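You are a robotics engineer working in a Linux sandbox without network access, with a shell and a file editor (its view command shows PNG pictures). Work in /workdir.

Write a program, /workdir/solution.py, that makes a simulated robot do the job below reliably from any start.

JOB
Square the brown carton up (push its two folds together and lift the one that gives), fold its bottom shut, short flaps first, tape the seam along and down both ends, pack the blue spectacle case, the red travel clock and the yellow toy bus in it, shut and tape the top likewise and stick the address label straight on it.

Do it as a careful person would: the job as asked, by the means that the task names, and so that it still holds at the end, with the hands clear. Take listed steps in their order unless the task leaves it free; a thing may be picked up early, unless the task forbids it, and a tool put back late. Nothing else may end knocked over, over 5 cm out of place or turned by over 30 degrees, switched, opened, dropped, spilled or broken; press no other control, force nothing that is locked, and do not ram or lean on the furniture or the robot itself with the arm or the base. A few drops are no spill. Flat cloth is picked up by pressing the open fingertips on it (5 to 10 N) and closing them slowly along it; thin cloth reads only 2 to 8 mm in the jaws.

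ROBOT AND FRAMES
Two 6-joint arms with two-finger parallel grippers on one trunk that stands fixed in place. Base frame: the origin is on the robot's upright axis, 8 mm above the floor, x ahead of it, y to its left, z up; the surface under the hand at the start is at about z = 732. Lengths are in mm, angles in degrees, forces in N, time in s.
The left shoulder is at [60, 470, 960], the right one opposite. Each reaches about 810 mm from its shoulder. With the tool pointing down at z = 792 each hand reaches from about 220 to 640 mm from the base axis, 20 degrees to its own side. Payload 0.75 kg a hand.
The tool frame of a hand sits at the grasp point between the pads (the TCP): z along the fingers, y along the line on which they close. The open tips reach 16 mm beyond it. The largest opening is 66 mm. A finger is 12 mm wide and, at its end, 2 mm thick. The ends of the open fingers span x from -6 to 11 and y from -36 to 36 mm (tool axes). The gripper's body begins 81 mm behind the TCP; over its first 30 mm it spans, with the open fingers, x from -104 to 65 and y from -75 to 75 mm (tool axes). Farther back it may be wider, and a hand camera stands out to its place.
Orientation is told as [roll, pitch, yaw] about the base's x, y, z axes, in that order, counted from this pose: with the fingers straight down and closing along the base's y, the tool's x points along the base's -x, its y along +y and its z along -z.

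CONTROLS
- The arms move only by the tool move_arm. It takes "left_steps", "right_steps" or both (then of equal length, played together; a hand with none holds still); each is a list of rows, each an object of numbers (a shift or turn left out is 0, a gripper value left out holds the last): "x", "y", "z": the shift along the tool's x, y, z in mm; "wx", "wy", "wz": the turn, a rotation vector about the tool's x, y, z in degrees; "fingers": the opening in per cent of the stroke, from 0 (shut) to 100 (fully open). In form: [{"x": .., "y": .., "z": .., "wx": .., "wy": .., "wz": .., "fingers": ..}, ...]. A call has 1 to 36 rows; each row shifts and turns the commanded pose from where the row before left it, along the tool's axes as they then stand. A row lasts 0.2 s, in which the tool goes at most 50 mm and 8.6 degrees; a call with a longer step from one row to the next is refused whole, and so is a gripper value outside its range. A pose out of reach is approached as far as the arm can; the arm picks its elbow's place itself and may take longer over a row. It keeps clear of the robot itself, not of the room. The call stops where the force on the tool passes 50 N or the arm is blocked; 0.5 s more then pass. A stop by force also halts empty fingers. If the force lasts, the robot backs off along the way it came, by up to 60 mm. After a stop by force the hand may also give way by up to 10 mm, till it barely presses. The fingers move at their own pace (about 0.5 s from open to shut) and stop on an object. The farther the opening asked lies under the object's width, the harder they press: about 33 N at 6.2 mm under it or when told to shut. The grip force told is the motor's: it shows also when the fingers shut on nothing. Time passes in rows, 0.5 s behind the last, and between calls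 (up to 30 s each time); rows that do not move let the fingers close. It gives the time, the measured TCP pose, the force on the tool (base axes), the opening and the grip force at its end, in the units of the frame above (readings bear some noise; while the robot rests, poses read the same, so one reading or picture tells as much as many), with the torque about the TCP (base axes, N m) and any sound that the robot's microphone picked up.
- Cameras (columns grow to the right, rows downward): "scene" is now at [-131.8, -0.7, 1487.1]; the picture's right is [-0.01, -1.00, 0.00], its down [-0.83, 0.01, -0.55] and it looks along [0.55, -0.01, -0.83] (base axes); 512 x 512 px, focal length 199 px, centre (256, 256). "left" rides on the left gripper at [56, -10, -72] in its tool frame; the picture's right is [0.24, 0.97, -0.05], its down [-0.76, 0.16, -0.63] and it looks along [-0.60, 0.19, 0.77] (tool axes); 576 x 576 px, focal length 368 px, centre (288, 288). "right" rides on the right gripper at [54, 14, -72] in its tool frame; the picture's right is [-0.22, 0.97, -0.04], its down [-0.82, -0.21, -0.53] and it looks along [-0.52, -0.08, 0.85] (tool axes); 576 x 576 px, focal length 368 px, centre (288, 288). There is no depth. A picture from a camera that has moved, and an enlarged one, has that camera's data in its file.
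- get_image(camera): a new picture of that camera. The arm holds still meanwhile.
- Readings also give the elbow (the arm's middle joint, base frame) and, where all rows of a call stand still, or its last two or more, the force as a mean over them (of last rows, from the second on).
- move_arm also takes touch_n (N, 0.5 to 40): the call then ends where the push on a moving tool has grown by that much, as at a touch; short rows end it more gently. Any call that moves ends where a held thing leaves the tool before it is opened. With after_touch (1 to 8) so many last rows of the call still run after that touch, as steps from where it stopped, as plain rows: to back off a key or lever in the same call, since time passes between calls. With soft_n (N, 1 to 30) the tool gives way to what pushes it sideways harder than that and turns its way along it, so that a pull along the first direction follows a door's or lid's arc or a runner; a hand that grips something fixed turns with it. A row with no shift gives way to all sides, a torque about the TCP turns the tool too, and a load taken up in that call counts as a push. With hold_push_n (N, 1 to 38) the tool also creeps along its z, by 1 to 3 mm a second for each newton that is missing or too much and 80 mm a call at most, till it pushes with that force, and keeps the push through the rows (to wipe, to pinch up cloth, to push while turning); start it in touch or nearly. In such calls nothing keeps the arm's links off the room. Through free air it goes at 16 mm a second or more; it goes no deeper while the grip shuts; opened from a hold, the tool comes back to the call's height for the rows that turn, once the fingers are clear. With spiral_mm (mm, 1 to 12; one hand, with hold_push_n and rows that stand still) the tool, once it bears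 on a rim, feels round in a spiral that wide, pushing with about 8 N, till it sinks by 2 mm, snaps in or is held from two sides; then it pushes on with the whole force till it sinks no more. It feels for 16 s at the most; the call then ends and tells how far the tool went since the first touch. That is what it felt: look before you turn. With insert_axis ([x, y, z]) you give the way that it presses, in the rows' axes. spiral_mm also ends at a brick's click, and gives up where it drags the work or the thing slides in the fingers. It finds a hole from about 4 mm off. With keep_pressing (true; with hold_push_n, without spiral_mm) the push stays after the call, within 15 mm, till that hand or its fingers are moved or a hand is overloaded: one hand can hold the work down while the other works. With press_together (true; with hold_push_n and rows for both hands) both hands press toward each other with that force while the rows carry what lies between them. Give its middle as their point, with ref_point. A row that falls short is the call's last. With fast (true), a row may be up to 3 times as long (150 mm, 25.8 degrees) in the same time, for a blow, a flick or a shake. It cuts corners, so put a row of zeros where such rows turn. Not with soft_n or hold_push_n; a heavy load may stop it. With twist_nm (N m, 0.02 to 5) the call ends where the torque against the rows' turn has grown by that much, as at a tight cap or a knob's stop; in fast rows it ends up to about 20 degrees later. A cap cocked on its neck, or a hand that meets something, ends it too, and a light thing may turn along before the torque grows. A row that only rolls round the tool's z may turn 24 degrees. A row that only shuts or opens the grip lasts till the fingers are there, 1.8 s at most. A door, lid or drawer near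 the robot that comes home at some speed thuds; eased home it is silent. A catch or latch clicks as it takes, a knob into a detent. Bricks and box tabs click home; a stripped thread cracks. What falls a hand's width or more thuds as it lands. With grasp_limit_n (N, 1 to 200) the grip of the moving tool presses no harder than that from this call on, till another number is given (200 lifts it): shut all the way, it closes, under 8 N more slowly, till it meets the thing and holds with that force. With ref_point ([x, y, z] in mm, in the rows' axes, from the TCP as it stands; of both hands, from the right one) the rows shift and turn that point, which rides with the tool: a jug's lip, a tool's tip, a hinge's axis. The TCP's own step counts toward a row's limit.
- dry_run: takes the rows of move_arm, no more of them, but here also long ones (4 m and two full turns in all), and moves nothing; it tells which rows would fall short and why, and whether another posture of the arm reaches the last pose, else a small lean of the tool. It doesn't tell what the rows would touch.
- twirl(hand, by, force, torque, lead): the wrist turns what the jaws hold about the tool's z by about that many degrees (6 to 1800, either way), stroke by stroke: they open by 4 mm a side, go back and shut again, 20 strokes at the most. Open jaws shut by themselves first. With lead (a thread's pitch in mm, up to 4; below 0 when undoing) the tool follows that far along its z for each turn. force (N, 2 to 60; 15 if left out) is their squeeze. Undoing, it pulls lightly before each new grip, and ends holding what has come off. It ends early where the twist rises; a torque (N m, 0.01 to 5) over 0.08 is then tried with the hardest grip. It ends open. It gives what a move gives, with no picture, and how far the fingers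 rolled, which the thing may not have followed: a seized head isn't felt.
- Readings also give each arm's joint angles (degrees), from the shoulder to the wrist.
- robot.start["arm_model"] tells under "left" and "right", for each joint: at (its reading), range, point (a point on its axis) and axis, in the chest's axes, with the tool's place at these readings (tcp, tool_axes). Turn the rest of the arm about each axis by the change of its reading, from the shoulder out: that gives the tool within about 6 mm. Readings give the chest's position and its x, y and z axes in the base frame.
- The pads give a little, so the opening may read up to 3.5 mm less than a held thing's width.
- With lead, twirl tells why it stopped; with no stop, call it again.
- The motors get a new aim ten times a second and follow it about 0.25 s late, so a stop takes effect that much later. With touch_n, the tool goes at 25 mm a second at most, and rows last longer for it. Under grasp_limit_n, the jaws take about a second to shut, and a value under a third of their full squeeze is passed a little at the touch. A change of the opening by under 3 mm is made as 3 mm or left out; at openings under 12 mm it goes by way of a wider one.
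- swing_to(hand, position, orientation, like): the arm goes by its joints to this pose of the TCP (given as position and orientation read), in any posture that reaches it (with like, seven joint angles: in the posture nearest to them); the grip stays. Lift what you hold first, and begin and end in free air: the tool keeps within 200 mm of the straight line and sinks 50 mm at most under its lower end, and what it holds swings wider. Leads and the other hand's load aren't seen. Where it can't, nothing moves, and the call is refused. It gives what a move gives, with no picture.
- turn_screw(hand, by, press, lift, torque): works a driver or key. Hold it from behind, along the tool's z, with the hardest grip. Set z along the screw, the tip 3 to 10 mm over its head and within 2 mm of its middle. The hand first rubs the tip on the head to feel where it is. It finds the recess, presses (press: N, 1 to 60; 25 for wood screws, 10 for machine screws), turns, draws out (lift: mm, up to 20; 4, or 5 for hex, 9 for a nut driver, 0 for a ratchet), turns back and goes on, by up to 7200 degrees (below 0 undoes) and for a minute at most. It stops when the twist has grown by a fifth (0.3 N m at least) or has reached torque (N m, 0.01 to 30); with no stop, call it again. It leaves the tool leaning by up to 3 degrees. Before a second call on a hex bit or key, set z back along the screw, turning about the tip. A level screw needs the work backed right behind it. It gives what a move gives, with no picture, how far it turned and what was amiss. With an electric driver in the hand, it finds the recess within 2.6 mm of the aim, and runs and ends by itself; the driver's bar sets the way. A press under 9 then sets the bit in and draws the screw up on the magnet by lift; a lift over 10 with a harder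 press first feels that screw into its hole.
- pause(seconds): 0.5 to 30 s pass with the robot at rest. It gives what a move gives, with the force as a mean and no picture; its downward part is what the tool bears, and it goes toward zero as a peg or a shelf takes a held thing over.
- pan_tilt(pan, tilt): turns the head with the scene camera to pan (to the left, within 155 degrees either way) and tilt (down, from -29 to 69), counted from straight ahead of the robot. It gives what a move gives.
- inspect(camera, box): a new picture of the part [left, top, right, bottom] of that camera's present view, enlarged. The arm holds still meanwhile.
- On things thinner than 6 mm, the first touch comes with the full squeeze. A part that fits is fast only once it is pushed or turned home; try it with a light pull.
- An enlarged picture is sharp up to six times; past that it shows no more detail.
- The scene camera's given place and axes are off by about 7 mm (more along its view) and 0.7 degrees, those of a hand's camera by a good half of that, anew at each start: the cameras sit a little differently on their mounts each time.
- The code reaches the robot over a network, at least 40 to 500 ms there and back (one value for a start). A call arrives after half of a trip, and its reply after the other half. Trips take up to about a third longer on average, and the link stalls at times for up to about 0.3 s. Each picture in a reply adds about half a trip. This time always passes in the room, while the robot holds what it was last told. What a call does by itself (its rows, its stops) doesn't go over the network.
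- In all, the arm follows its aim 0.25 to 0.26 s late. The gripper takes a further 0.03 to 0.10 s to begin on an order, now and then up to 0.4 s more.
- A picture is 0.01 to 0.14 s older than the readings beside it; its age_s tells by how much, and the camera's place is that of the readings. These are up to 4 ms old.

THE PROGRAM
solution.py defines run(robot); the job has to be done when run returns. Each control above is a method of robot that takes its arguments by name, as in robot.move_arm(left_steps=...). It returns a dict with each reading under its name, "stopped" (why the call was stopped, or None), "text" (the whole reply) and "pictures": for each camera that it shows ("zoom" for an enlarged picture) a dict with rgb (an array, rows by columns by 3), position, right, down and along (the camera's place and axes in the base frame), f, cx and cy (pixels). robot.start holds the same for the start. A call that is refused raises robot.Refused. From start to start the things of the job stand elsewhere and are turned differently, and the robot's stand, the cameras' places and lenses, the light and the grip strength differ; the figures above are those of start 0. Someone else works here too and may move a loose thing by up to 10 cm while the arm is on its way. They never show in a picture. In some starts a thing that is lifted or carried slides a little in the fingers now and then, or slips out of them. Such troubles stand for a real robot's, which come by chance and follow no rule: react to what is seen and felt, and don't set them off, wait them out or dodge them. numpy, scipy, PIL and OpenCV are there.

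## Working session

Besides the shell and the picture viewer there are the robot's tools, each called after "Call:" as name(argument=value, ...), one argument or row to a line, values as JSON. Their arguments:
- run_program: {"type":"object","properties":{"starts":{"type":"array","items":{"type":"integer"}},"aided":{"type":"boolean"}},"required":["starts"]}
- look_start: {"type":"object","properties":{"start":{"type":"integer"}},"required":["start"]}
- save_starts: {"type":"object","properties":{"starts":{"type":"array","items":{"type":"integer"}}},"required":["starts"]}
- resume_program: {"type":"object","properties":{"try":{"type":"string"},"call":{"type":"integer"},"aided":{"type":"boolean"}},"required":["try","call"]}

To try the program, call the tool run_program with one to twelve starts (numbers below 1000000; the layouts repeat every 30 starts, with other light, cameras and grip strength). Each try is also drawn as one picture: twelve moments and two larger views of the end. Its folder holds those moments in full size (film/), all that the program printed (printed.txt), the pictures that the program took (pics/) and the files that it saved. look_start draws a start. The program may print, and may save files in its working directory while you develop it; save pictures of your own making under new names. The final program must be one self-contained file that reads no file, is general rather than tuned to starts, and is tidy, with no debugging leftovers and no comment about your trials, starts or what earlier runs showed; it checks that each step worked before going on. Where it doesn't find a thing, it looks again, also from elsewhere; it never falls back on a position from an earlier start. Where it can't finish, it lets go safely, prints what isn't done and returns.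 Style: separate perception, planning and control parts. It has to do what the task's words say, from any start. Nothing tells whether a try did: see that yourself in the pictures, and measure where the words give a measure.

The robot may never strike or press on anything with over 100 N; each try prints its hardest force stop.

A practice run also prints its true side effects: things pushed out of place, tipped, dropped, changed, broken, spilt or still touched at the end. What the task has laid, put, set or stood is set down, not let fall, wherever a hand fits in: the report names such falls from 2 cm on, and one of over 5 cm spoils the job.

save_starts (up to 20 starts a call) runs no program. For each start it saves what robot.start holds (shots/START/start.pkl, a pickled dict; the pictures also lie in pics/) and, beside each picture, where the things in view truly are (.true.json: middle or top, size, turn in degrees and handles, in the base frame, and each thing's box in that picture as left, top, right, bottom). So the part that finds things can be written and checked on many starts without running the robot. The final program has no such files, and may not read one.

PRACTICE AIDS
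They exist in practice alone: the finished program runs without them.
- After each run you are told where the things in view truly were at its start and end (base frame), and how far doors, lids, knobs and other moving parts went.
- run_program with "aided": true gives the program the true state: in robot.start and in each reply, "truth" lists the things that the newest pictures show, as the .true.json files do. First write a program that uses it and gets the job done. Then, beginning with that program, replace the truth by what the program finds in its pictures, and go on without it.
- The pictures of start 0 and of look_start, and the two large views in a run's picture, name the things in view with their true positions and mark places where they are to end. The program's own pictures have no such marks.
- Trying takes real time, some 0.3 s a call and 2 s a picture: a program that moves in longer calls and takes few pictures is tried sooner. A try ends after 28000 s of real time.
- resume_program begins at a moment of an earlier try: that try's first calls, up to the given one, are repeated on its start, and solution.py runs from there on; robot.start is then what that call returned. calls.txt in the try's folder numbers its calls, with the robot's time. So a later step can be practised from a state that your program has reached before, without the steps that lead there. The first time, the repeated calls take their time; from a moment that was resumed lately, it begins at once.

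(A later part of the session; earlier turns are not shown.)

```bash
cd /workdir && grep -n "def plan_drag" -A14 src/i_*.py; bash dev/s.sh 103_start25 shut_bottom | grep -v "set_down\|release\|^fits" | sed 's/np.float64//g' | cut -c1-170 | head -42;  bash dev/s.sh 103_start25 shut_bottom | grep "^gun" | tr '\n' ' '; sed -n '/^GUN_LEANS/,/^def site_slacks/p' src/j_plan_flaps.py
```

```text
164:def plan_drag(side, start, end, boxes):
165-    """Poses for a hand that comes down on something, slides it from frame to frame under its fingertips and rises."""
166-    radial = heading((start.p + end.p) / 2 - Kinematics(side).shoulder)
167-    spots = [start.p + 30 * UP, *np.linspace(start.p, end.p, 4), end.p + 25 * UP]
168-    return Room(side, boxes, 0).choose([tip_pose(spot, tool_axes(radial - SIDES[side] * turn, lean, roll)) for spot in spots]
169-                                       for lean, turn, roll in around((20, 30, 10, 40, 50), (30, 0, -30), (0, 60, -60)))
170-
171-
172-def item_grasp(thing, lean, cant=0.0):
173-    """The tool's pose, in an item's frame, that takes it across its width."""
174-    axes = rot_x(cant) @ tool_axes(0, lean)
175-    height = max({CASE: 12.0, BUS: 20.0, CLOCK: 6.0}[thing.kind], 3 + 35 * abs(sin(cant)) + 5 * abs(sin(lean)))
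176-    return tip_pose(height * UP + 9 * axes[:, 2] * (1, 1, 0), axes)
177-
178-
## 103_start25
== shut_bottom done #234 t=513
#235 t=513 view look<look_for [324,-90,858] -49 90
found tape gun ([355,-571,763],-45,(1.12))
#237 t=525 view is_gone<straddle [324,-90,858] -49 90
there 0.36 144
#238 straddle R [312,-562,754] sf[2,-1,0] F[-1,0,2] w54
#239 grasp R [313,-562,754] sf[1,-1,0] F[0,0,2] w22
#240 take_gun R [318,-562,804] sf[-4,-1,0] F[3,0,-6] w22
#241 travel R [572,-202,902] sf[-2,-2,-8] F[-1,0,-4] w22
#244 t=542 view look_at_gun [324,-90,858] -49 90
gun [3,0.8,1,-1,16.5,0.2] 1.03
#252 lay_gun R [311,-564,825] sf[3,1,0] F[0,0,-2] w54
PRINT Once more,since the tape gun has turned in the jaws.
#254 t=567 view look<look_for [324,-90,858] -49 90
found tape gun ([352,-583,763],-60,(1.08))
#256 t=575 view is_gone<straddle [324,-90,858] -49 90
there 0.14 70
PRINT Once more,since the tape gun is not where it was.
#258 t=582 view look<look_for [324,-90,858] -49 90
found tape gun ([352,-583,763],-59,(1.09))
#260 t=590 view is_gone<straddle [324,-90,858] -49 90
there 0.22 120
#261 straddle R [315,-561,754] sf[1,-3,0] F[-1,1,0] w54
#262 grasp R [315,-562,754] sf[0,-2,1] F[-1,1,2] w22
#263 take_gun R [318,-562,804] sf[-2,-2,0] F[2,0,-6] w22
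#264 travel R [571,-201,901] sf[0,-5,-7] F[1,2,-5] w22
#267 t=605 view look_at_gun [324,-90,858] -49 90
gun [0.4,-0.6,3,-1.2,16.5,-0.6] 1.0
#275 lay_gun R [363,-549,824] sf[3,0,0] F[-1,0,-2] w54
PRINT Once more,since the tape gun has turned in the jaws.
#277 t=628 view look<look_for [324,-90,858] -49 90
found tape gun ([366,-508,763],59,(1.1))
#279 t=636 view is_gone<straddle [324,-90,858] -49 90
there 0.38 1239
#280 straddle R [364,-548,756] sf[2,-1,-1] F[-1,1,1] w54
#281 grasp R [365,-549,755] sf[2,0,-1] F[-1,2,4] w22
#282 take_gun R [367,-550,806] sf[0,2,-2] F[1,-1,-5] w22
#285 t=653 view look_at_gun [324,-90,858] -49 90
gun [2,-0.2,0.8,-1.8,17.4,0.4] 1.0
#293 lay_gun R [365,-549,825] sf[1,-1,-1] F[0,0,0] w54
PRINT Once more,since the tape gun has turned in the jaws.
gun [3,0.8,1,-1,16.5,0.2] 1.03 gun [0.4,-0.6,3,-1.2,16.5,-0.6] 1.0 gun [2,-0.2,0.8,-1.8,17.4,0.4] 1.0 gun [4.6,0.8,0,-1.2,18,1.7] 0.98 gun [4.2,0.8,0.4,-1.4,17,0.2] 0.99 gun [5,0,0,-0.8,18,1.5] 0.96 gun [6,0,1,-1.5,16,-0.8] 0.99 gun [6.2,0.3,0,-1.2,17,0.4] 1.0 gun [5,0,0,-1,17.7,1] 0.98 gun [0,-1.2,3.6,-1.5,16.2,-1.2] 0.99 gun [0.4,1.5,1,-1.5,16.5,-1] 0.99 GUN_LEANS = (38, 35)     # of the fingers on the handle, for the wrist to follow the whole seam


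def gun_grasp(lean=GUN_LEANS[0]):
    """The tool in the gun's frame."""
    return Pose(GUN_GRIP, tool_axes(0, lean, 180))


def gun_load(grasp):
    boxes = Thing(GUN, upright(0, 0, 0, 0), np.ones(3), 0).boxes()
    return Load.held_by(grasp, boxes, GUN_WEIGHT, ROLLER)


class Track(namedtuple('Track', 'x z normal pitch off', defaults=[0.0])):
    """A point of the tape's way in the carton's rim frame, the tilt of the surface there and that of the gun.

    The roller presses on the point, or stands off it by so much."""

    FORCES = {90: 7.0, 0: 11.0, -90: 9.0}
    GIVE = 4.0      # of carton and jaws under these forces

    def gun(self, carton):
        axes = rot_y(self.pitch) @ np.column_stack([-UP, EX, -EY])
        roller = vec(self.x, 0, self.z) + (ROLLER_RADIUS + self.off) * rot_y(self.normal) @ UP
        return carton.rim @ Pose(roller - axes @ ROLLER, axes)

    def inward(self, carton):
        return -carton.rim.R @ rot_y(self.normal) @ UP

    def goal(self, carton, seat, effort=1.0):
        """The goal for the right hand, given the tool's pose in the gun's frame."""
        force = 0.0 if self.off else effort * self.FORCES[self.normal]
        return Goal(self.gun(carton) @ seat, None, force * self.inward(carton))

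    def sunk(self, carton, gun):
        """How much deeper than it can be the roller seems to be, for a pose that the gun is thought to have."""
        return (gun.at(ROLLER) - self.gun(carton).at(ROLLER)) @ self.inward(carton) - self.GIVE

    def felt(self, carton, gun):
        """That pose put right. At an end wall, the gun has most likely turned in the jaws."""
        if self.normal:
            lever = gun.R @ np.cross(UP, ROLLER - GUN_GRIP) @ self.inward(carton)
            turn = -0.7 * np.degrees(self.sunk(carton, gun) / lever)
            gun = gun @ upright(*GUN_GRIP, turn) @ upright(*-GUN_GRIP, 0)
        return gun.shifted(-self.sunk(carton, gun) * self.inward(carton))


BESIDE_RIGHT_END = Track(END, -10, 90, 6, 45)
ONTO_RIGHT_END = [Track(END, -56, 90, 6, off) for off in (30, 8)]
# The tape's way, in stretches that are each long enough for the tape to be heard coming off the roll.
UP_AND_OVER = [[Track(END, -56, 90, 6), Track(END, -39, 90, 6)],
               [Track(END, -39, 90, 6), Track(END, -10, 90, 6)],
               [Track(END, 24, 90, 6), Track(END - 13, BOARD, 0, 3, 7), Track(END - 13, BOARD, 0, 3), Track(60, BOARD, 0, 1)],
               [Track(60, BOARD, 0, 1), Track(15, BOARD, 0, 0)]]
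ON_AND_DOWN = [[Track(15, BOARD, 0, 0), Track(-35, BOARD, 0, -14)],
               [Track(-35, BOARD, 0, -14), Track(-85, BOARD, 0, -30)],
               [Track(-END - 20, BOARD, 0, -44), Track(-END, -14, -90, -52), Track(-END, -33, -90, -52)],
               [Track(-END, -33, -90, -52), Track(-END, -58, -90, -52)]]
CUTS = [Track(-END, -58, -90, pitch) for pitch in (-34, -26)]      # tilted back, the gun sets its blade on the tape
BACK_OVER = [Track(-END, -54, -90, -36, 16), Track(-END, 15, -90, -34, 20), Track(-END - 15, BOARD, 0, -26, 35),
             Track(0, BOARD, 0, 0, 30), Track(END + 45, BOARD, 0, 6, 20)]


def taping_slack(carton, boxes, seat):
    ends = [stretch[-1] for stretch in UP_AND_OVER + ON_AND_DOWN]
    tracks = [ONTO_RIGHT_END[0], UP_AND_OVER[0][0], *ends, CUTS[-1], *BACK_OVER[:3]]
    return Room('right', boxes, 26, gun_load(seat)).slack([track.goal(carton, seat) for track in tracks])


def plan_gun_halt(scene, seat):
    """A pose in the open between the carton and the gun's place, with the hand upright and the roller low."""
    room = Room('right', scene.boxes(but=[GUN]) + [scene.carton.box, scene.top()], 26, gun_load(seat))
    axes = rot_z(-90) @ rot_y(GUN_LEANS[0])
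    return room.choose((scene.carton.base @ Pose(vec(END + x, y, 60) - axes @ ROLLER, axes) @ seat
                        for x, y in around((110, 150, 190), (-110, -70, -30))), 25)


def plan_end_view(carton, boxes):
    """A pose from which the right hand's camera sees the end wall that the head's camera cannot."""
    return Room('right', boxes).choose(tip_pose(carton.rim.at((END + off, 0, 25)), tool_axes(carton.base.yaw + 180, lean))
                                       for off, lean in around((70, 45), (25, 35)))


def site_slacks(scene, carton, boxes):
```

```bash
cd /workdir; for d in runs/091_start* runs/103_start*; do echo -n "${d#runs/}: "; grep "^gun" $d/log.txt | awk -F, '{printf "%s", $5}' | cut -c1-80; echo; done; python3 dev/mont.py 3 500 runs/103_start25/p244_look_at_gun.png runs/103_start25/p285_look_at_gun.png runs/103_start18/p171_look_at_gun.png
```

```text
091_start1:  1.5

091_start10:  11.4

091_start13:  0.0 0.2

091_start14:  0.0 0.0

091_start15: 
091_start16:  1.5

091_start17:  7.5 13.5 11.7 12.0 10.8 9.0 4.0 5.7 23.6 30.0 30.0 -3.0 20.7 9.0 9.0 12.8 11.7 

091_start2:  3.0 3.0 1.5

091_start4:  0.8 0.0

091_start5: 
091_start7:  9.0 7.8

091_start8: 
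103_start1:  0.3

103_start15: 
103_start18:  4.5 0.0 6.0 6.0 6.0 1.8 4.5 9.0 9.0 9.0

103_start19:  1.5 0.6

103_start20:  17.2

103_start23:  16.5 0.4 17.8 14.7 18.0 0.0

103_start24:  0.0 1.2

103_start25:  16.5 16.5 17.4 18.0 17.0 18.0 16.0 17.0 17.7 16.2 16.5

103_start27:  13.5 11.7 9.0

103_start28:  3.0 4.5

103_start29:  1.2

103_start9:  0.6 0.3
```

View /workdir/tmp/m.png

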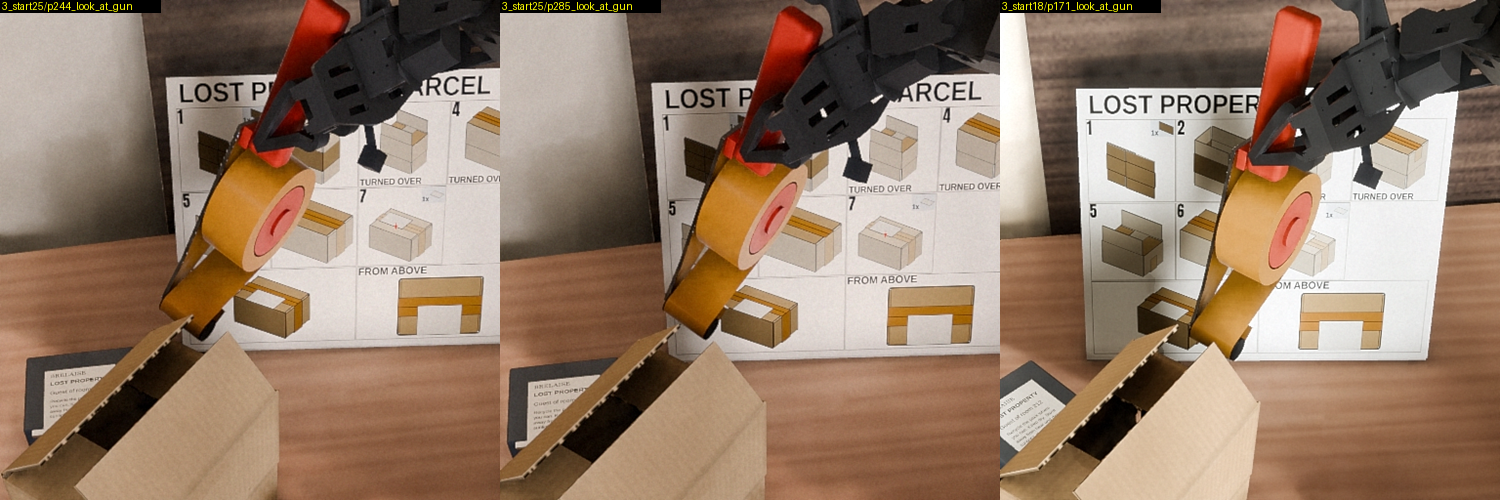

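```bash
cd /workdir/dev; cat > ../tmp/t.py <<'E'
import sys; sys.path.insert(0,'/workdir/dev')
from cp import *
j=load_job('103_start25','253'); s=j.scene; c=s.carton
print(c.base.p,c.base.yaw)
K=Kinematics('right')
ends = [stretch[-1] for stretch in UP_AND_OVER + ON_AND_DOWN]
tracks = [ONTO_RIGHT_END[0], UP_AND_OVER[0][0], *ends, CUTS[-1], *BACK_OVER[:3]]
for seat in (gun_grasp(),j.gun_seat):
    room=Room('right', s.boxes(but=[GUN]), 26, gun_load(seat))
    for t in tracks:
        q=K.inverse(t.goal(c,seat).pose); print(f0(q),round(K.margin(q)),round(room.gaps(q).min()),end=' | ')
    print()
for under in (0.,90.):
  for yaw in (-39,-44,-49,-54):
    print('under',under,'yaw',yaw)
    for x in (440,410,380,350,320):
        print(x,'   '.join(''.join(str(int(np.clip(np.ceil(taping_slack(Carton.standing(upright(x,y,s.table,yaw),under,90.),s.fixtures()[3:],gun_grasp(l))*9),0,9))) for y in range(30,-300,-20)) for l in (38,47,55)))
E
OMP_NUM_THREADS=1 python3 ../tmp/t.py; sed -n '/^class Kinematics/,$p' ../src/b_robot.py | head -90
```

```text
[382.   -45.6  735.86] -48.5
[25, 7, 101, 39, 27, -41] 19 85 | [30, 6, 103, 33, 24, -34] 16 67 | [30, 5, 101, 30, 27, -30] 19 76 | [30, 4, 96, 25, 31, -25] 23 96 | [43, 2, 93, -2, 33, 3] 25 108 | [51, 3, 92, -13, 35, 17] 27 108 | [69, 10, 82, -41, 49, 37] 41 122 | [83, 27, 63, -54, 67, 38] 39 147 | [93, 57, 31, -67, 84, 27] 8 102 | [93, 57, 36, -68, 82, 31] 12 84 | [84, 30, 69, -57, 61, 50] 46 82 | [89, 42, 52, -60, 72, 42] 29 81 | [89, 42, 38, -56, 79, 31] 15 119 | [84, 31, 47, -50, 74, 32] 23 151 | 
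[27, 13, 84, 17, 50, -19] 42 85 | [31, 12, 86, 14, 48, -14] 40 67 | [31, 12, 84, 13, 51, -13] 43 76 | [31, 11, 78, 13, 57, -12] 49 96 | [43, 10, 74, -1, 60, 4] 51 108 | [51, 11, 72, -7, 61, 11] 49 108 | [68, 21, 60, -27, 73, 24] 36 122 | [82, 48, 18, -44, 97, 19] -5 147 | [91, 65, 12, -62, 103, 18] -12 105 | [91, 68, 12, -62, 102, 19] -12 92 | [83, 43, 41, -41, 84, 34] 17 82 | [88, 61, 12, -50, 99, 23] -12 89 | [87, 54, 12, -49, 102, 19] -12 108 | [83, 48, 12, -42, 102, 18] -12 138 | 
under 0.0 yaw -39
440 09999999999999999   00099999999999999   00003999999999999
410 09999999999999999   00099999999999999   00007999999999999
380 08999999999999999   00099999999999999   00008999999999999
350 06999999999999999   00099999999999999   00006999999999999
320 01999999999999999   00089999999999999   00002999999999999
under 0.0 yaw -44
440 00099999999999999   00007999999999999   00000099999999999
410 00099999999999999   00008999999999999   00000099999999999
380 00099999999999999   00007999999999999   00000099999999999
350 00099999999999999   00004999999999999   00000099999999999
320 00099999999999999   00000999999999999   00000099999999999
under 0.0 yaw -49
440 00007999999999999   00000099999999999   00000008999999999
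410 00008999999999999   00000099999999999   00000009999999999
380 00007999999999999   00000099999999999   00000009999999999
350 00006999999999999   00000099999999999   00000008999999999
320 00002999999999999   00000099999999999   00000005999999999
under 0.0 yaw -54
440 00000099999999999   00000006999999999   00000000099999999
410 00000099999999999   00000007999999999   00000000199999999
380 00000099999999999   00000008999999999   00000000299999999
350 00000099999999999   00000007999999999   00000000199999999
320 00000089999999999   00000005999999999   00000000099999999
under 90.0 yaw -39
440 19999999998877899   00999999999999999   00059999999999999
410 19999999999887889   00999999999999999   00059999999999999
380 09999999999999899   00999999999999999   00039999999999999
350 09999999999999999   00699999999999999   00009999999999999
320 00000000000000000   00000000000000000   00000000000000000
under 90.0 yaw -44
440 00899999999988778   00009999999999999   00000999999999999
410 00999999999999888   00009999999999999   00000999999999999
380 00899999999999999   00009999999999999   00000999999999999
350 00678999999999999   00009999999999999   00000999999999999
320 00122222222222222   00002222222222222   00000222222222222
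under 90.0 yaw -49
440 00009999999999988   00000899999999999   00000029999999999
410 00008999999999999   00000999999999999   00000049999999999
380 00006799999999999   00000899999999999   00000049999999999
350 00004579999999999   00000799999999999   00000029999999999
320 00002357777777777   00000477777777777   00000007777777777
under 90.0 yaw -54
440 00000789999999999   00000009999999999   00000000999999999
410 00000568999999999   00000009999999999   00000000999999999
380 00000346899999999   00000009999999999   00000000999999999
350 00000135799999999   00000009999999999   00000000999999999
320 00000013589999999   00000009999999999   00000000999999999
class Kinematics:
    """One arm: waist, shoulder, elbow and a three-joint wrist."""

    def __init__(self, side):
        self.side = side
        self.sense = -SIDES[side]
        self.shoulder = vec(60, 470 * SIDES[side], 960)

    def chain(self, q):
        """The tool's pose, and for each joint a point on its axis and the axis."""
        s = self.sense
        waist = rot_z(s * q[0])
        elbow = self.shoulder + waist @ rot_y(q[1] + CRANK)[:, 2] * UPPER_ARM
        forearm = waist @ rot_y(q[1] + q[2]) @ rot_z(s * q[3])
        wrist = elbow + forearm[:, 2] * FOREARM
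        tool = forearm @ rot_y(q[4]) @ rot_z(s * q[5])
        points = np.array([self.shoulder, self.shoulder, elbow, wrist, wrist, wrist])
        axes = np.array([s * UP, waist[:, 1], waist[:, 1], s * forearm[:, 2], forearm[:, 1], s * tool[:, 2]])
        return Pose(wrist + tool[:, 2] * HAND, tool), points, axes

    def forward(self, q):
        return self.chain(q)[0]

    def links(self, q):
        """Boxes round the upper arm and the forearm."""
        joints = self.chain(q)[1]
        return [link_box(joints[0], joints[2], 55), link_box(joints[2], joints[3], 36)]

    def inverse(self, pose, near=None):
        """Joint angles for a pose; the elbow comes out straight where it is out of reach."""
        s = self.sense
        w = pose.p - pose.R[:, 2] * HAND - self.shoulder
        d = np.clip(norm(w), 30, UPPER_ARM + FOREARM - 1e-3)
        waist, lean = heading(w), heading((w[2], np.hypot(w[0], w[1])))
        upper = lean - np.degrees(np.arccos((UPPER_ARM ** 2 + d * d - FOREARM ** 2) / (2 * UPPER_ARM * d)))
        fore = lean + np.degrees(np.arccos((FOREARM ** 2 + d * d - UPPER_ARM ** 2) / (2 * FOREARM * d)))
        m = (rot_z(waist) @ rot_y(fore)).T @ pose.R
        q = vec(s * waist, upper - CRANK, fore - upper + CRANK, s * heading(m[:2, 2]),
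                np.degrees(np.arccos(np.clip(m[2, 2], -1, 1))), s * heading((-m[2, 0], m[2, 1])))
        flipped = vec(*q[:3], wrap(q[3] + 180), -q[4], wrap(q[5] + 180))
        if near is not None and np.abs(flipped - near).sum() < np.abs(q - near).sum():
            return flipped
        return q

    @staticmethod
    def margin(q):
        """The degrees left to a joint's end, a straight elbow or a straight wrist; the shoulder's count twice."""
        to_ends = (np.minimum(q - JOINT_RANGE[:, 0], JOINT_RANGE[:, 1] - q) * (1, 2, 1, 1, 1, 1)).min()
        return float(min(to_ends, q[2] - CRANK - 12, abs(q[4]) - 8))

    def lead(self, q, moving, push, load):
        """How far the command must lie beyond the angles q for the soft joints to get there.

        `moving` is each joint's sense of motion, `push` the force that the hand is to exert."""
        tool, points, axes = self.chain(q)

        def torque(point, force):
            return np.einsum('ij,ij->i', np.cross(point - points, force), axes) / 1000

        own = (torque(points[2], 11.8 * UP) * vec(1, 1, 0, 0, 0, 0) + torque(points[3], 6.9 * UP)
               + torque(tool.at((-10, 0, 80 - HAND)), 7.8 * UP))
        added = torque(tool.at(load.centre), load.weight * UP) + torque(tool.at(load.contact), push)
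        friction = (FRICTION + LOAD_FRICTION * np.abs(own + added)) * moving
        return SAG * own + friction + np.degrees(added / STIFFNESS)
```

```bash
cd /workdir && cat > tmp/e.py <<'E'
import sys; sys.path.insert(0,'/workdir/dev')
from sub import *
sub('j_',"""GUN_LEANS = (38, 35)     # of the fingers on the handle, for the wrist to follow the whole seam
""","""GUN_LEANS = (38, 35)    # of the fingers on the handle, for the wrist to follow the whole seam
DROOPED = 58            # the lean at which the handle meets the hand, if the grip is too weak for the gun's weight
""")
sub('j_',"""    yield taping_slack(carton, boxes, gun_grasp())
""","""    yield taping_slack(carton, boxes, gun_grasp())
    if scene.gun_droops or carton.base is not scene.carton.base:
        yield 2 * taping_slack(carton, boxes, gun_grasp(DROOPED))
""")
sub('g_',"""        self.taken = set()

    @property
    def table""","""        self.taken, self.gun_droops = set(), False

    @property
    def table""")
sub('o_',"""        slid = self.gun_seat.gap(self.gun_taken)[0]
        if not gun or slid > (12 if was_held else 22) or taping_slack(scene.carton, scene.boxes(), self.gun_seat) <= 0:
            self.put_gun_down()
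""","""        slid = self.gun_seat.gap(self.gun_taken)[0] > (12 if was_held else 22)
        drooped = taping_slack(scene.carton, scene.boxes(), self.gun_seat) <= 0
        if not gun or slid or drooped:
            scene.gun_droops |= drooped
            self.put_gun_down()
""")
sub('e_',"self.handle_width = np.abs(axes[1]) @ (0, 26, 36)","self.handle_width = np.abs(axes[1]) @ (0, 26, 41)")
sub('o_',"gun.kind.handle_width + 28)","min(gun.kind.handle_width + 28, WIDEST))")
between('l_','def plan_toppling','def plan_gun_pull','''def plan_toppling(scene, gun):
    """The right hand's poses for that push. It is high on the roll and rises with it, or the gun would slide."""
    if gun.kind is GUN_ON_FACE or least(functools.partial(resting_slacks, scene, gap=10))(toppled(gun)) <= 0:
        return Choice(None, 0.0)
    hub = (gun.pose @ gun.kind.rest @ upright(*HUB, 0)).shifted(28 * UP)
    push = unit(toppled(gun).pose.p - gun.pose.p) + 0.55 * UP
    return plan_drag('right', hub.shifted(-28 * push), hub.shifted(65 * push), scene.boxes(but=[GUN]) + [scene.carton.box])


''')
sub('z_',"        for a in job.arms.values(): a.__dict__.setdefault('opening',a.width)\n","        for a in job.arms.values(): a.__dict__.setdefault('opening',a.width)\n        job.scene.__dict__.setdefault('gun_droops',False)\n")
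E
python3 tmp/e.py; sed -i 's/j.__dict__.update(d); return j/j.__dict__.update(d); j.scene.__dict__.setdefault("gun_droops",False); return j/' dev/cp.py; bash dev/s.sh 103_start27 shut_top | grep -v "set_down\|release\|^fits" | sed 's/np.float64//g' | cut -c1-170 | head -100
```

```text
## 103_start27
== shut_top done #381 t=1036
#382 t=1036 view look<look_for  [441,-25,789] -43 90
found tape gun ([326,-557,766],43,(1.06))
#384 t=1049 view is_gone<straddle  [441,-25,789] -43 90
there 0.35 1218
#385 straddle R [311,-594,758] sf[3,-2,-1] F[-1,2,2] w54
#386 grasp R [313,-596,758] sf[2,0,-1] F[-1,1,3] w22
#387 take_gun R [312,-597,807] sf[3,1,0] F[1,-1,-5] w22
#389 t=1065 view look_at_gun [441,-25,789] -43 90
gun [1.8,0,2,-0.4,11.7,1.6] 0.74
#392 t=1074 view [441,-25,789] -43 90
  carton q=0.28 len=2596 [339,-131,792] yaw -43 corner 90.2 [45,-18,53,92]
#394 hold_down L [354,-45,847] sf[1,-3,-1] F[-2,2,13] w63
#395 draw_tape R [525,-189,959] sf[-1,0,-1] F[3,1,-4] w22
#396 !! move_arm  ['heard: rip,snap,rip']
#396 press_roller R [515,-177,973] sf[3,-6,1] F[4,-3,-6] w23
sunk 5.1 [4,-3,-1]
#397 !! move_arm  ['heard: snap,rip,snap,rip']
#397 press_roller R [515,-178,973] sf[2,-4,1] F[5,-4,-6] w24
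sunk 3.4 [6,-6,-2]
#398 !! move_arm  ['heard: rip']
#398 press_roller R [516,-179,1002] sf[0,-2,1] F[4,-4,-6] w24
sunk 0.3 [6,-6,-2]
#399 !! move_arm  ['heard: rip,rip']
#399 press_roller R [460,-131,1026] sf[0,2,7] F[2,1,4] w22
sunk 2.6 [6,-6,2]
#400 press_roller R [425,-99,1027] sf[0,2,4] F[2,0,6] w22
sunk 0.1 [6,-6,2]
#401 press_roller R [425,-100,1026] sf[0,4,5] F[1,0,5] w22
sunk 1 [6,-6,3]
#402 draw_tape L [354,-48,879] sf[1,0,-2] F[0,0,-2] w66
#404 hold_down L [400,-25,844] sf[7,-4,3] F[1,4,17] w0
#405 !! move_arm  ['heard: snap']
#405 press_roller R [359,-35,1032] sf[-1,1,-1] F[0,-2,8] w22
sunk -5.4 [6,-5,0]
#406 press_roller R [356,-36,1031] sf[2,3,4] F[0,-3,6] w22
sunk 0 [6,-5,0]
#407 press_roller R [288,31,1024] sf[-2,2,0] F[0,-3,7] w22
sunk -4.5 [6,-5,-3]
#408 press_roller R [285,32,1024] sf[2,1,5] F[0,-2,3] w22
sunk 0.7 [5,-5,-2]
#409 press_roller R [233,91,939] sf[-16,7,2] F[-2,4,-2] w22
sunk 18.3 [-8,7,-12]
#410 press_roller R [231,88,942] sf[-10,6,0] F[-5,3,-2] w24
sunk 12.5 [-16,15,-21]
#411 press_roller R [226,88,916] sf[-3,4,2] F[-5,2,-3] w24
sunk 5.3 [-19,17,-26]
#412 press_roller R [228,87,915] sf[-3,4,3] F[-5,2,-3] w25
sunk 5.4 [-23,20,-31]
PRINT Once more,since the roller has left its way.
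#413 back_off R [223,91,911] sf[2,0,7] F[0,-4,-3] w25
#414 withdraw R [221,91,994] sf[4,-1,-2] F[0,0,-5] w25
#415 back_off L [402,-28,844] sf[6,-1,3] F[-3,4,2] w0
#416 withdraw L [406,-31,892] sf[2,2,-2] F[0,1,-1] w0
#418 t=1164 view [442,-25,789] -42 90
  carton q=0.15 len=1184 [344,-132,792] yaw -42.6 corner 90.2 [90,90,90,90]
#420 t=1173 view look_at_gun [442,-25,789] -42 90
gun [7,0.3,2,2.2,9,-9.5] 1.04
#422 t=1182 view [442,-25,789] -42 90
  carton q=0.20 len=1054 [343,-133,792] yaw -41.6 corner 90.2 [90,90,90,90]
#424 hold_down L [357,-43,847] sf[3,-6,0] F[-3,4,13] w66
#425 draw_tape R [530,-184,961] sf[1,-4,2] F[4,2,-4] w24
#426 press_roller R [516,-169,976] sf[9,-14,4] F[3,-2,-6] w22
sunk 19.2 [14,-13,-4]
#427 !! move_arm  ['heard: rip,snap,rip,snap,rip']
#427 press_roller R [514,-170,978] sf[7,-9,2] F[4,-2,-6] w23
sunk 13.1 [23,-22,-7]
#428 !! move_arm  ['heard: rip']
#428 press_roller R [514,-172,1008] sf[3,-4,1] F[4,-3,-6] w23
sunk 5.3 [27,-25,-10]
#429 !! move_arm  ['heard: rip,rip']
#429 press_roller R [515,-172,1008] sf[1,-2,1] F[5,-4,-7] w24
sunk 2.7 [28,-27,-11]
PRINT Once more,since the roller has left its way.
#430 back_off R [516,-172,1012] sf[0,-3,-2] F[1,0,-6] w23
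#431 withdraw R [517,-172,1055] sf[-1,-3,-1] F[0,0,-6] w22
#432 back_off L [357,-45,847] sf[2,-4,-1] F[-2,5,6] w66
#433 withdraw L [357,-50,888] sf[3,1,-2] F[1,-1,-2] w66
#435 t=1213 view [445,-31,789] -42 90
#436 t=1213 view [445,-31,789] -42 90
  carton q=0.14 len=2756 NONE
#437 t=1213 view [445,-31,789] -42 90
#438 t=1213 view [445,-31,789] -42 90
  carton q=0.14 len=2755 NONE
#442 t=1232 view [445,-31,789] -42 90
#443 t=1232 view [445,-31,789] -42 90
  carton q=0.14 len=2741 NONE
#447 t=1244 view [445,-31,789] -42 90
#448 t=1244 view [445,-31,789] -42 90
  carton q=0.12 len=2810 NONE
<run_path>.Trouble: the carton is not to be seen in the shape that it should have

PRINT FAILED tape_top #451 Trouble('the carton is not to be seen in the shape that it should have')
```

```bash
cd /workdir && python3 dev/mont.py 3 520 runs/103_start27/p389_*.png runs/103_start27/p392_*.png runs/103_start27/p418_*.png runs/103_start27/p420_*.png runs/103_start27/p435_*.png runs/103_start27/p442_*.png
```

```text
(no output)
```

View /workdir/tmp/m.png

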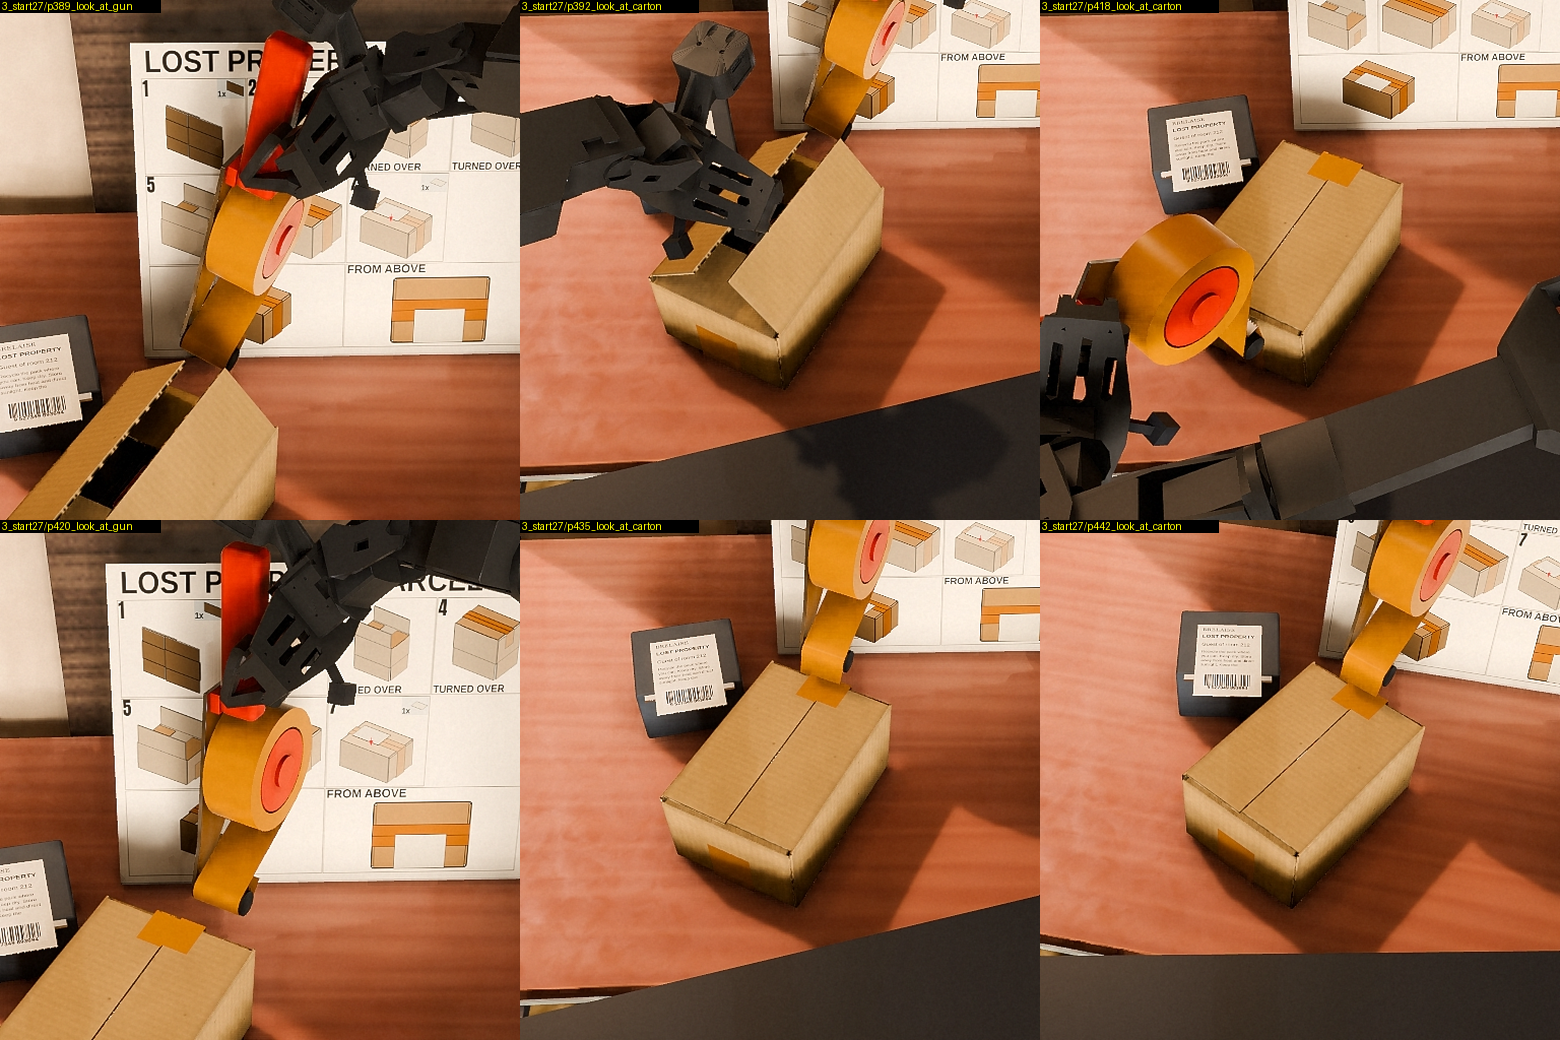

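```bash
cd /workdir/dev; cat > gunerr.py <<'E'
import sys; sys.path.insert(0,'/workdir/dev')
from cp import *
import lib
ims=[]
lib.log=lambda *a: globals().__setitem__('last',a)
for g in sys.argv[1:]:
 for f in sorted(glob.glob(f'/workdir/runs/{g}/p*_look_at_gun.png')):
    run=f.split('/')[-2]; n=int(f.split('/p')[-1].split('_')[0])
    try: j=load_job(run,n-1)
    except Exception: continue
    p=load_pic(f); T=p.d['truth'].get('red tape gun'); s=j.scene; s.view=lambda *a:p
    guess=j.arms['right'].pose@gun_grasp().inverse()
    gun=s.look_at_gun(guess)
    if not gun or not T: print(run,n,last); continue
    h=guess.local(T['handles'][0]); c=guess.local(T['centre']); d=c-h
    print(run,n,last[1:],'true handle',f0(h),'centre',f0(c),'droop %.1f twist %.1f'%(-np.degrees(np.arctan2(d[2],d[0])),np.degrees(np.arctan2(d[1],d[0]))-10.5))
    im=p.rgb.copy(); draw(im,p,Thing(GUN.face,gun,np.ones(3),0).lines(p)); ims.append(crop(p,gun.at((170,0,30)),170,400,im))
montage(ims[:12],4)
E
OMP_NUM_THREADS=1 python3 gunerr.py 103_start27 103_start23 103_start20 091_start7
```

```text
103_start27 181 ([9.6, 0.8, 0.0, -2.0, 13.5, 1.5], np.float64(0.74)) true handle [63, 3, 38] centre [154, 21, 19] droop 12.0 twist 0.2
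103_start27 389 ([1.8, 0.0, 2.0, -0.4, 11.7, 1.6], np.float64(0.74)) true handle [62, 3, 36] centre [153, 21, 20] droop 10.2 twist 0.3
103_start27 420 ([7.0, 0.3, 2.0, 2.2, 9.0, -9.5], np.float64(1.04)) true handle [64, 10, 35] centre [158, 14, 22] droop 7.6 twist -7.9
103_start23 194 ([8.4, 0.8, 0.0, -1.5, 16.5, -1.0], np.float64(1.0)) true handle [62, -4, 50] centre [152, 11, 24] droop 16.0 twist -1.3
103_start23 239 ([3.2, 0.1, -1.0, 0.8, 0.4, -0.4], np.float64(1.08)) true handle [59, -8, 35] centre [151, 13, 34] droop 0.9 twist 2.6
103_start23 301 ([2.8, -0.8, 2.2, -1.0, 17.8, 1.4], np.float64(0.95)) true handle [63, -4, 49] centre [153, 11, 22] droop 16.5 twist -1.3
103_start23 342 ([1.4, -0.4, 2.6, -1.0, 14.7, 2.2], np.float64(0.92)) true handle [61, -5, 46] centre [152, 11, 24] droop 13.3 twist -0.1
103_start23 400 ([5.6, 0.9, 0.4, 0.0, 18.0, 3.0], np.float64(0.94)) true handle [63, -4, 49] centre [153, 11, 22] droop 16.5 twist -1.2
103_start23 627 ([2.0, 0.8, -4.0, -0.4, 0.0, -2.0], np.float64(1.06)) true handle [58, -7, 32] centre [151, 13, 30] droop 0.9 twist 1.7
103_start20 169 ([7.0, 0.0, 2.0, 0.0, 17.2, 0.0], np.float64(1.09)) true handle [63, 1, 48] centre [152, 18, 22] droop 16.1 twist 0.0
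091_start7 153 ([2.0, 0.3, 1.0, -2.0, 9.0, -3.0], np.float64(0.82)) true handle [62, -5, 46] centre [154, 15, 30] droop 9.6 twist 1.7
091_start7 383 ([-2.6, 0.6, 2.0, -1.8, 7.8, -3.8], np.float64(0.75)) true handle [61, -6, 44] centre [153, 15, 32] droop 7.8 twist 1.9
```

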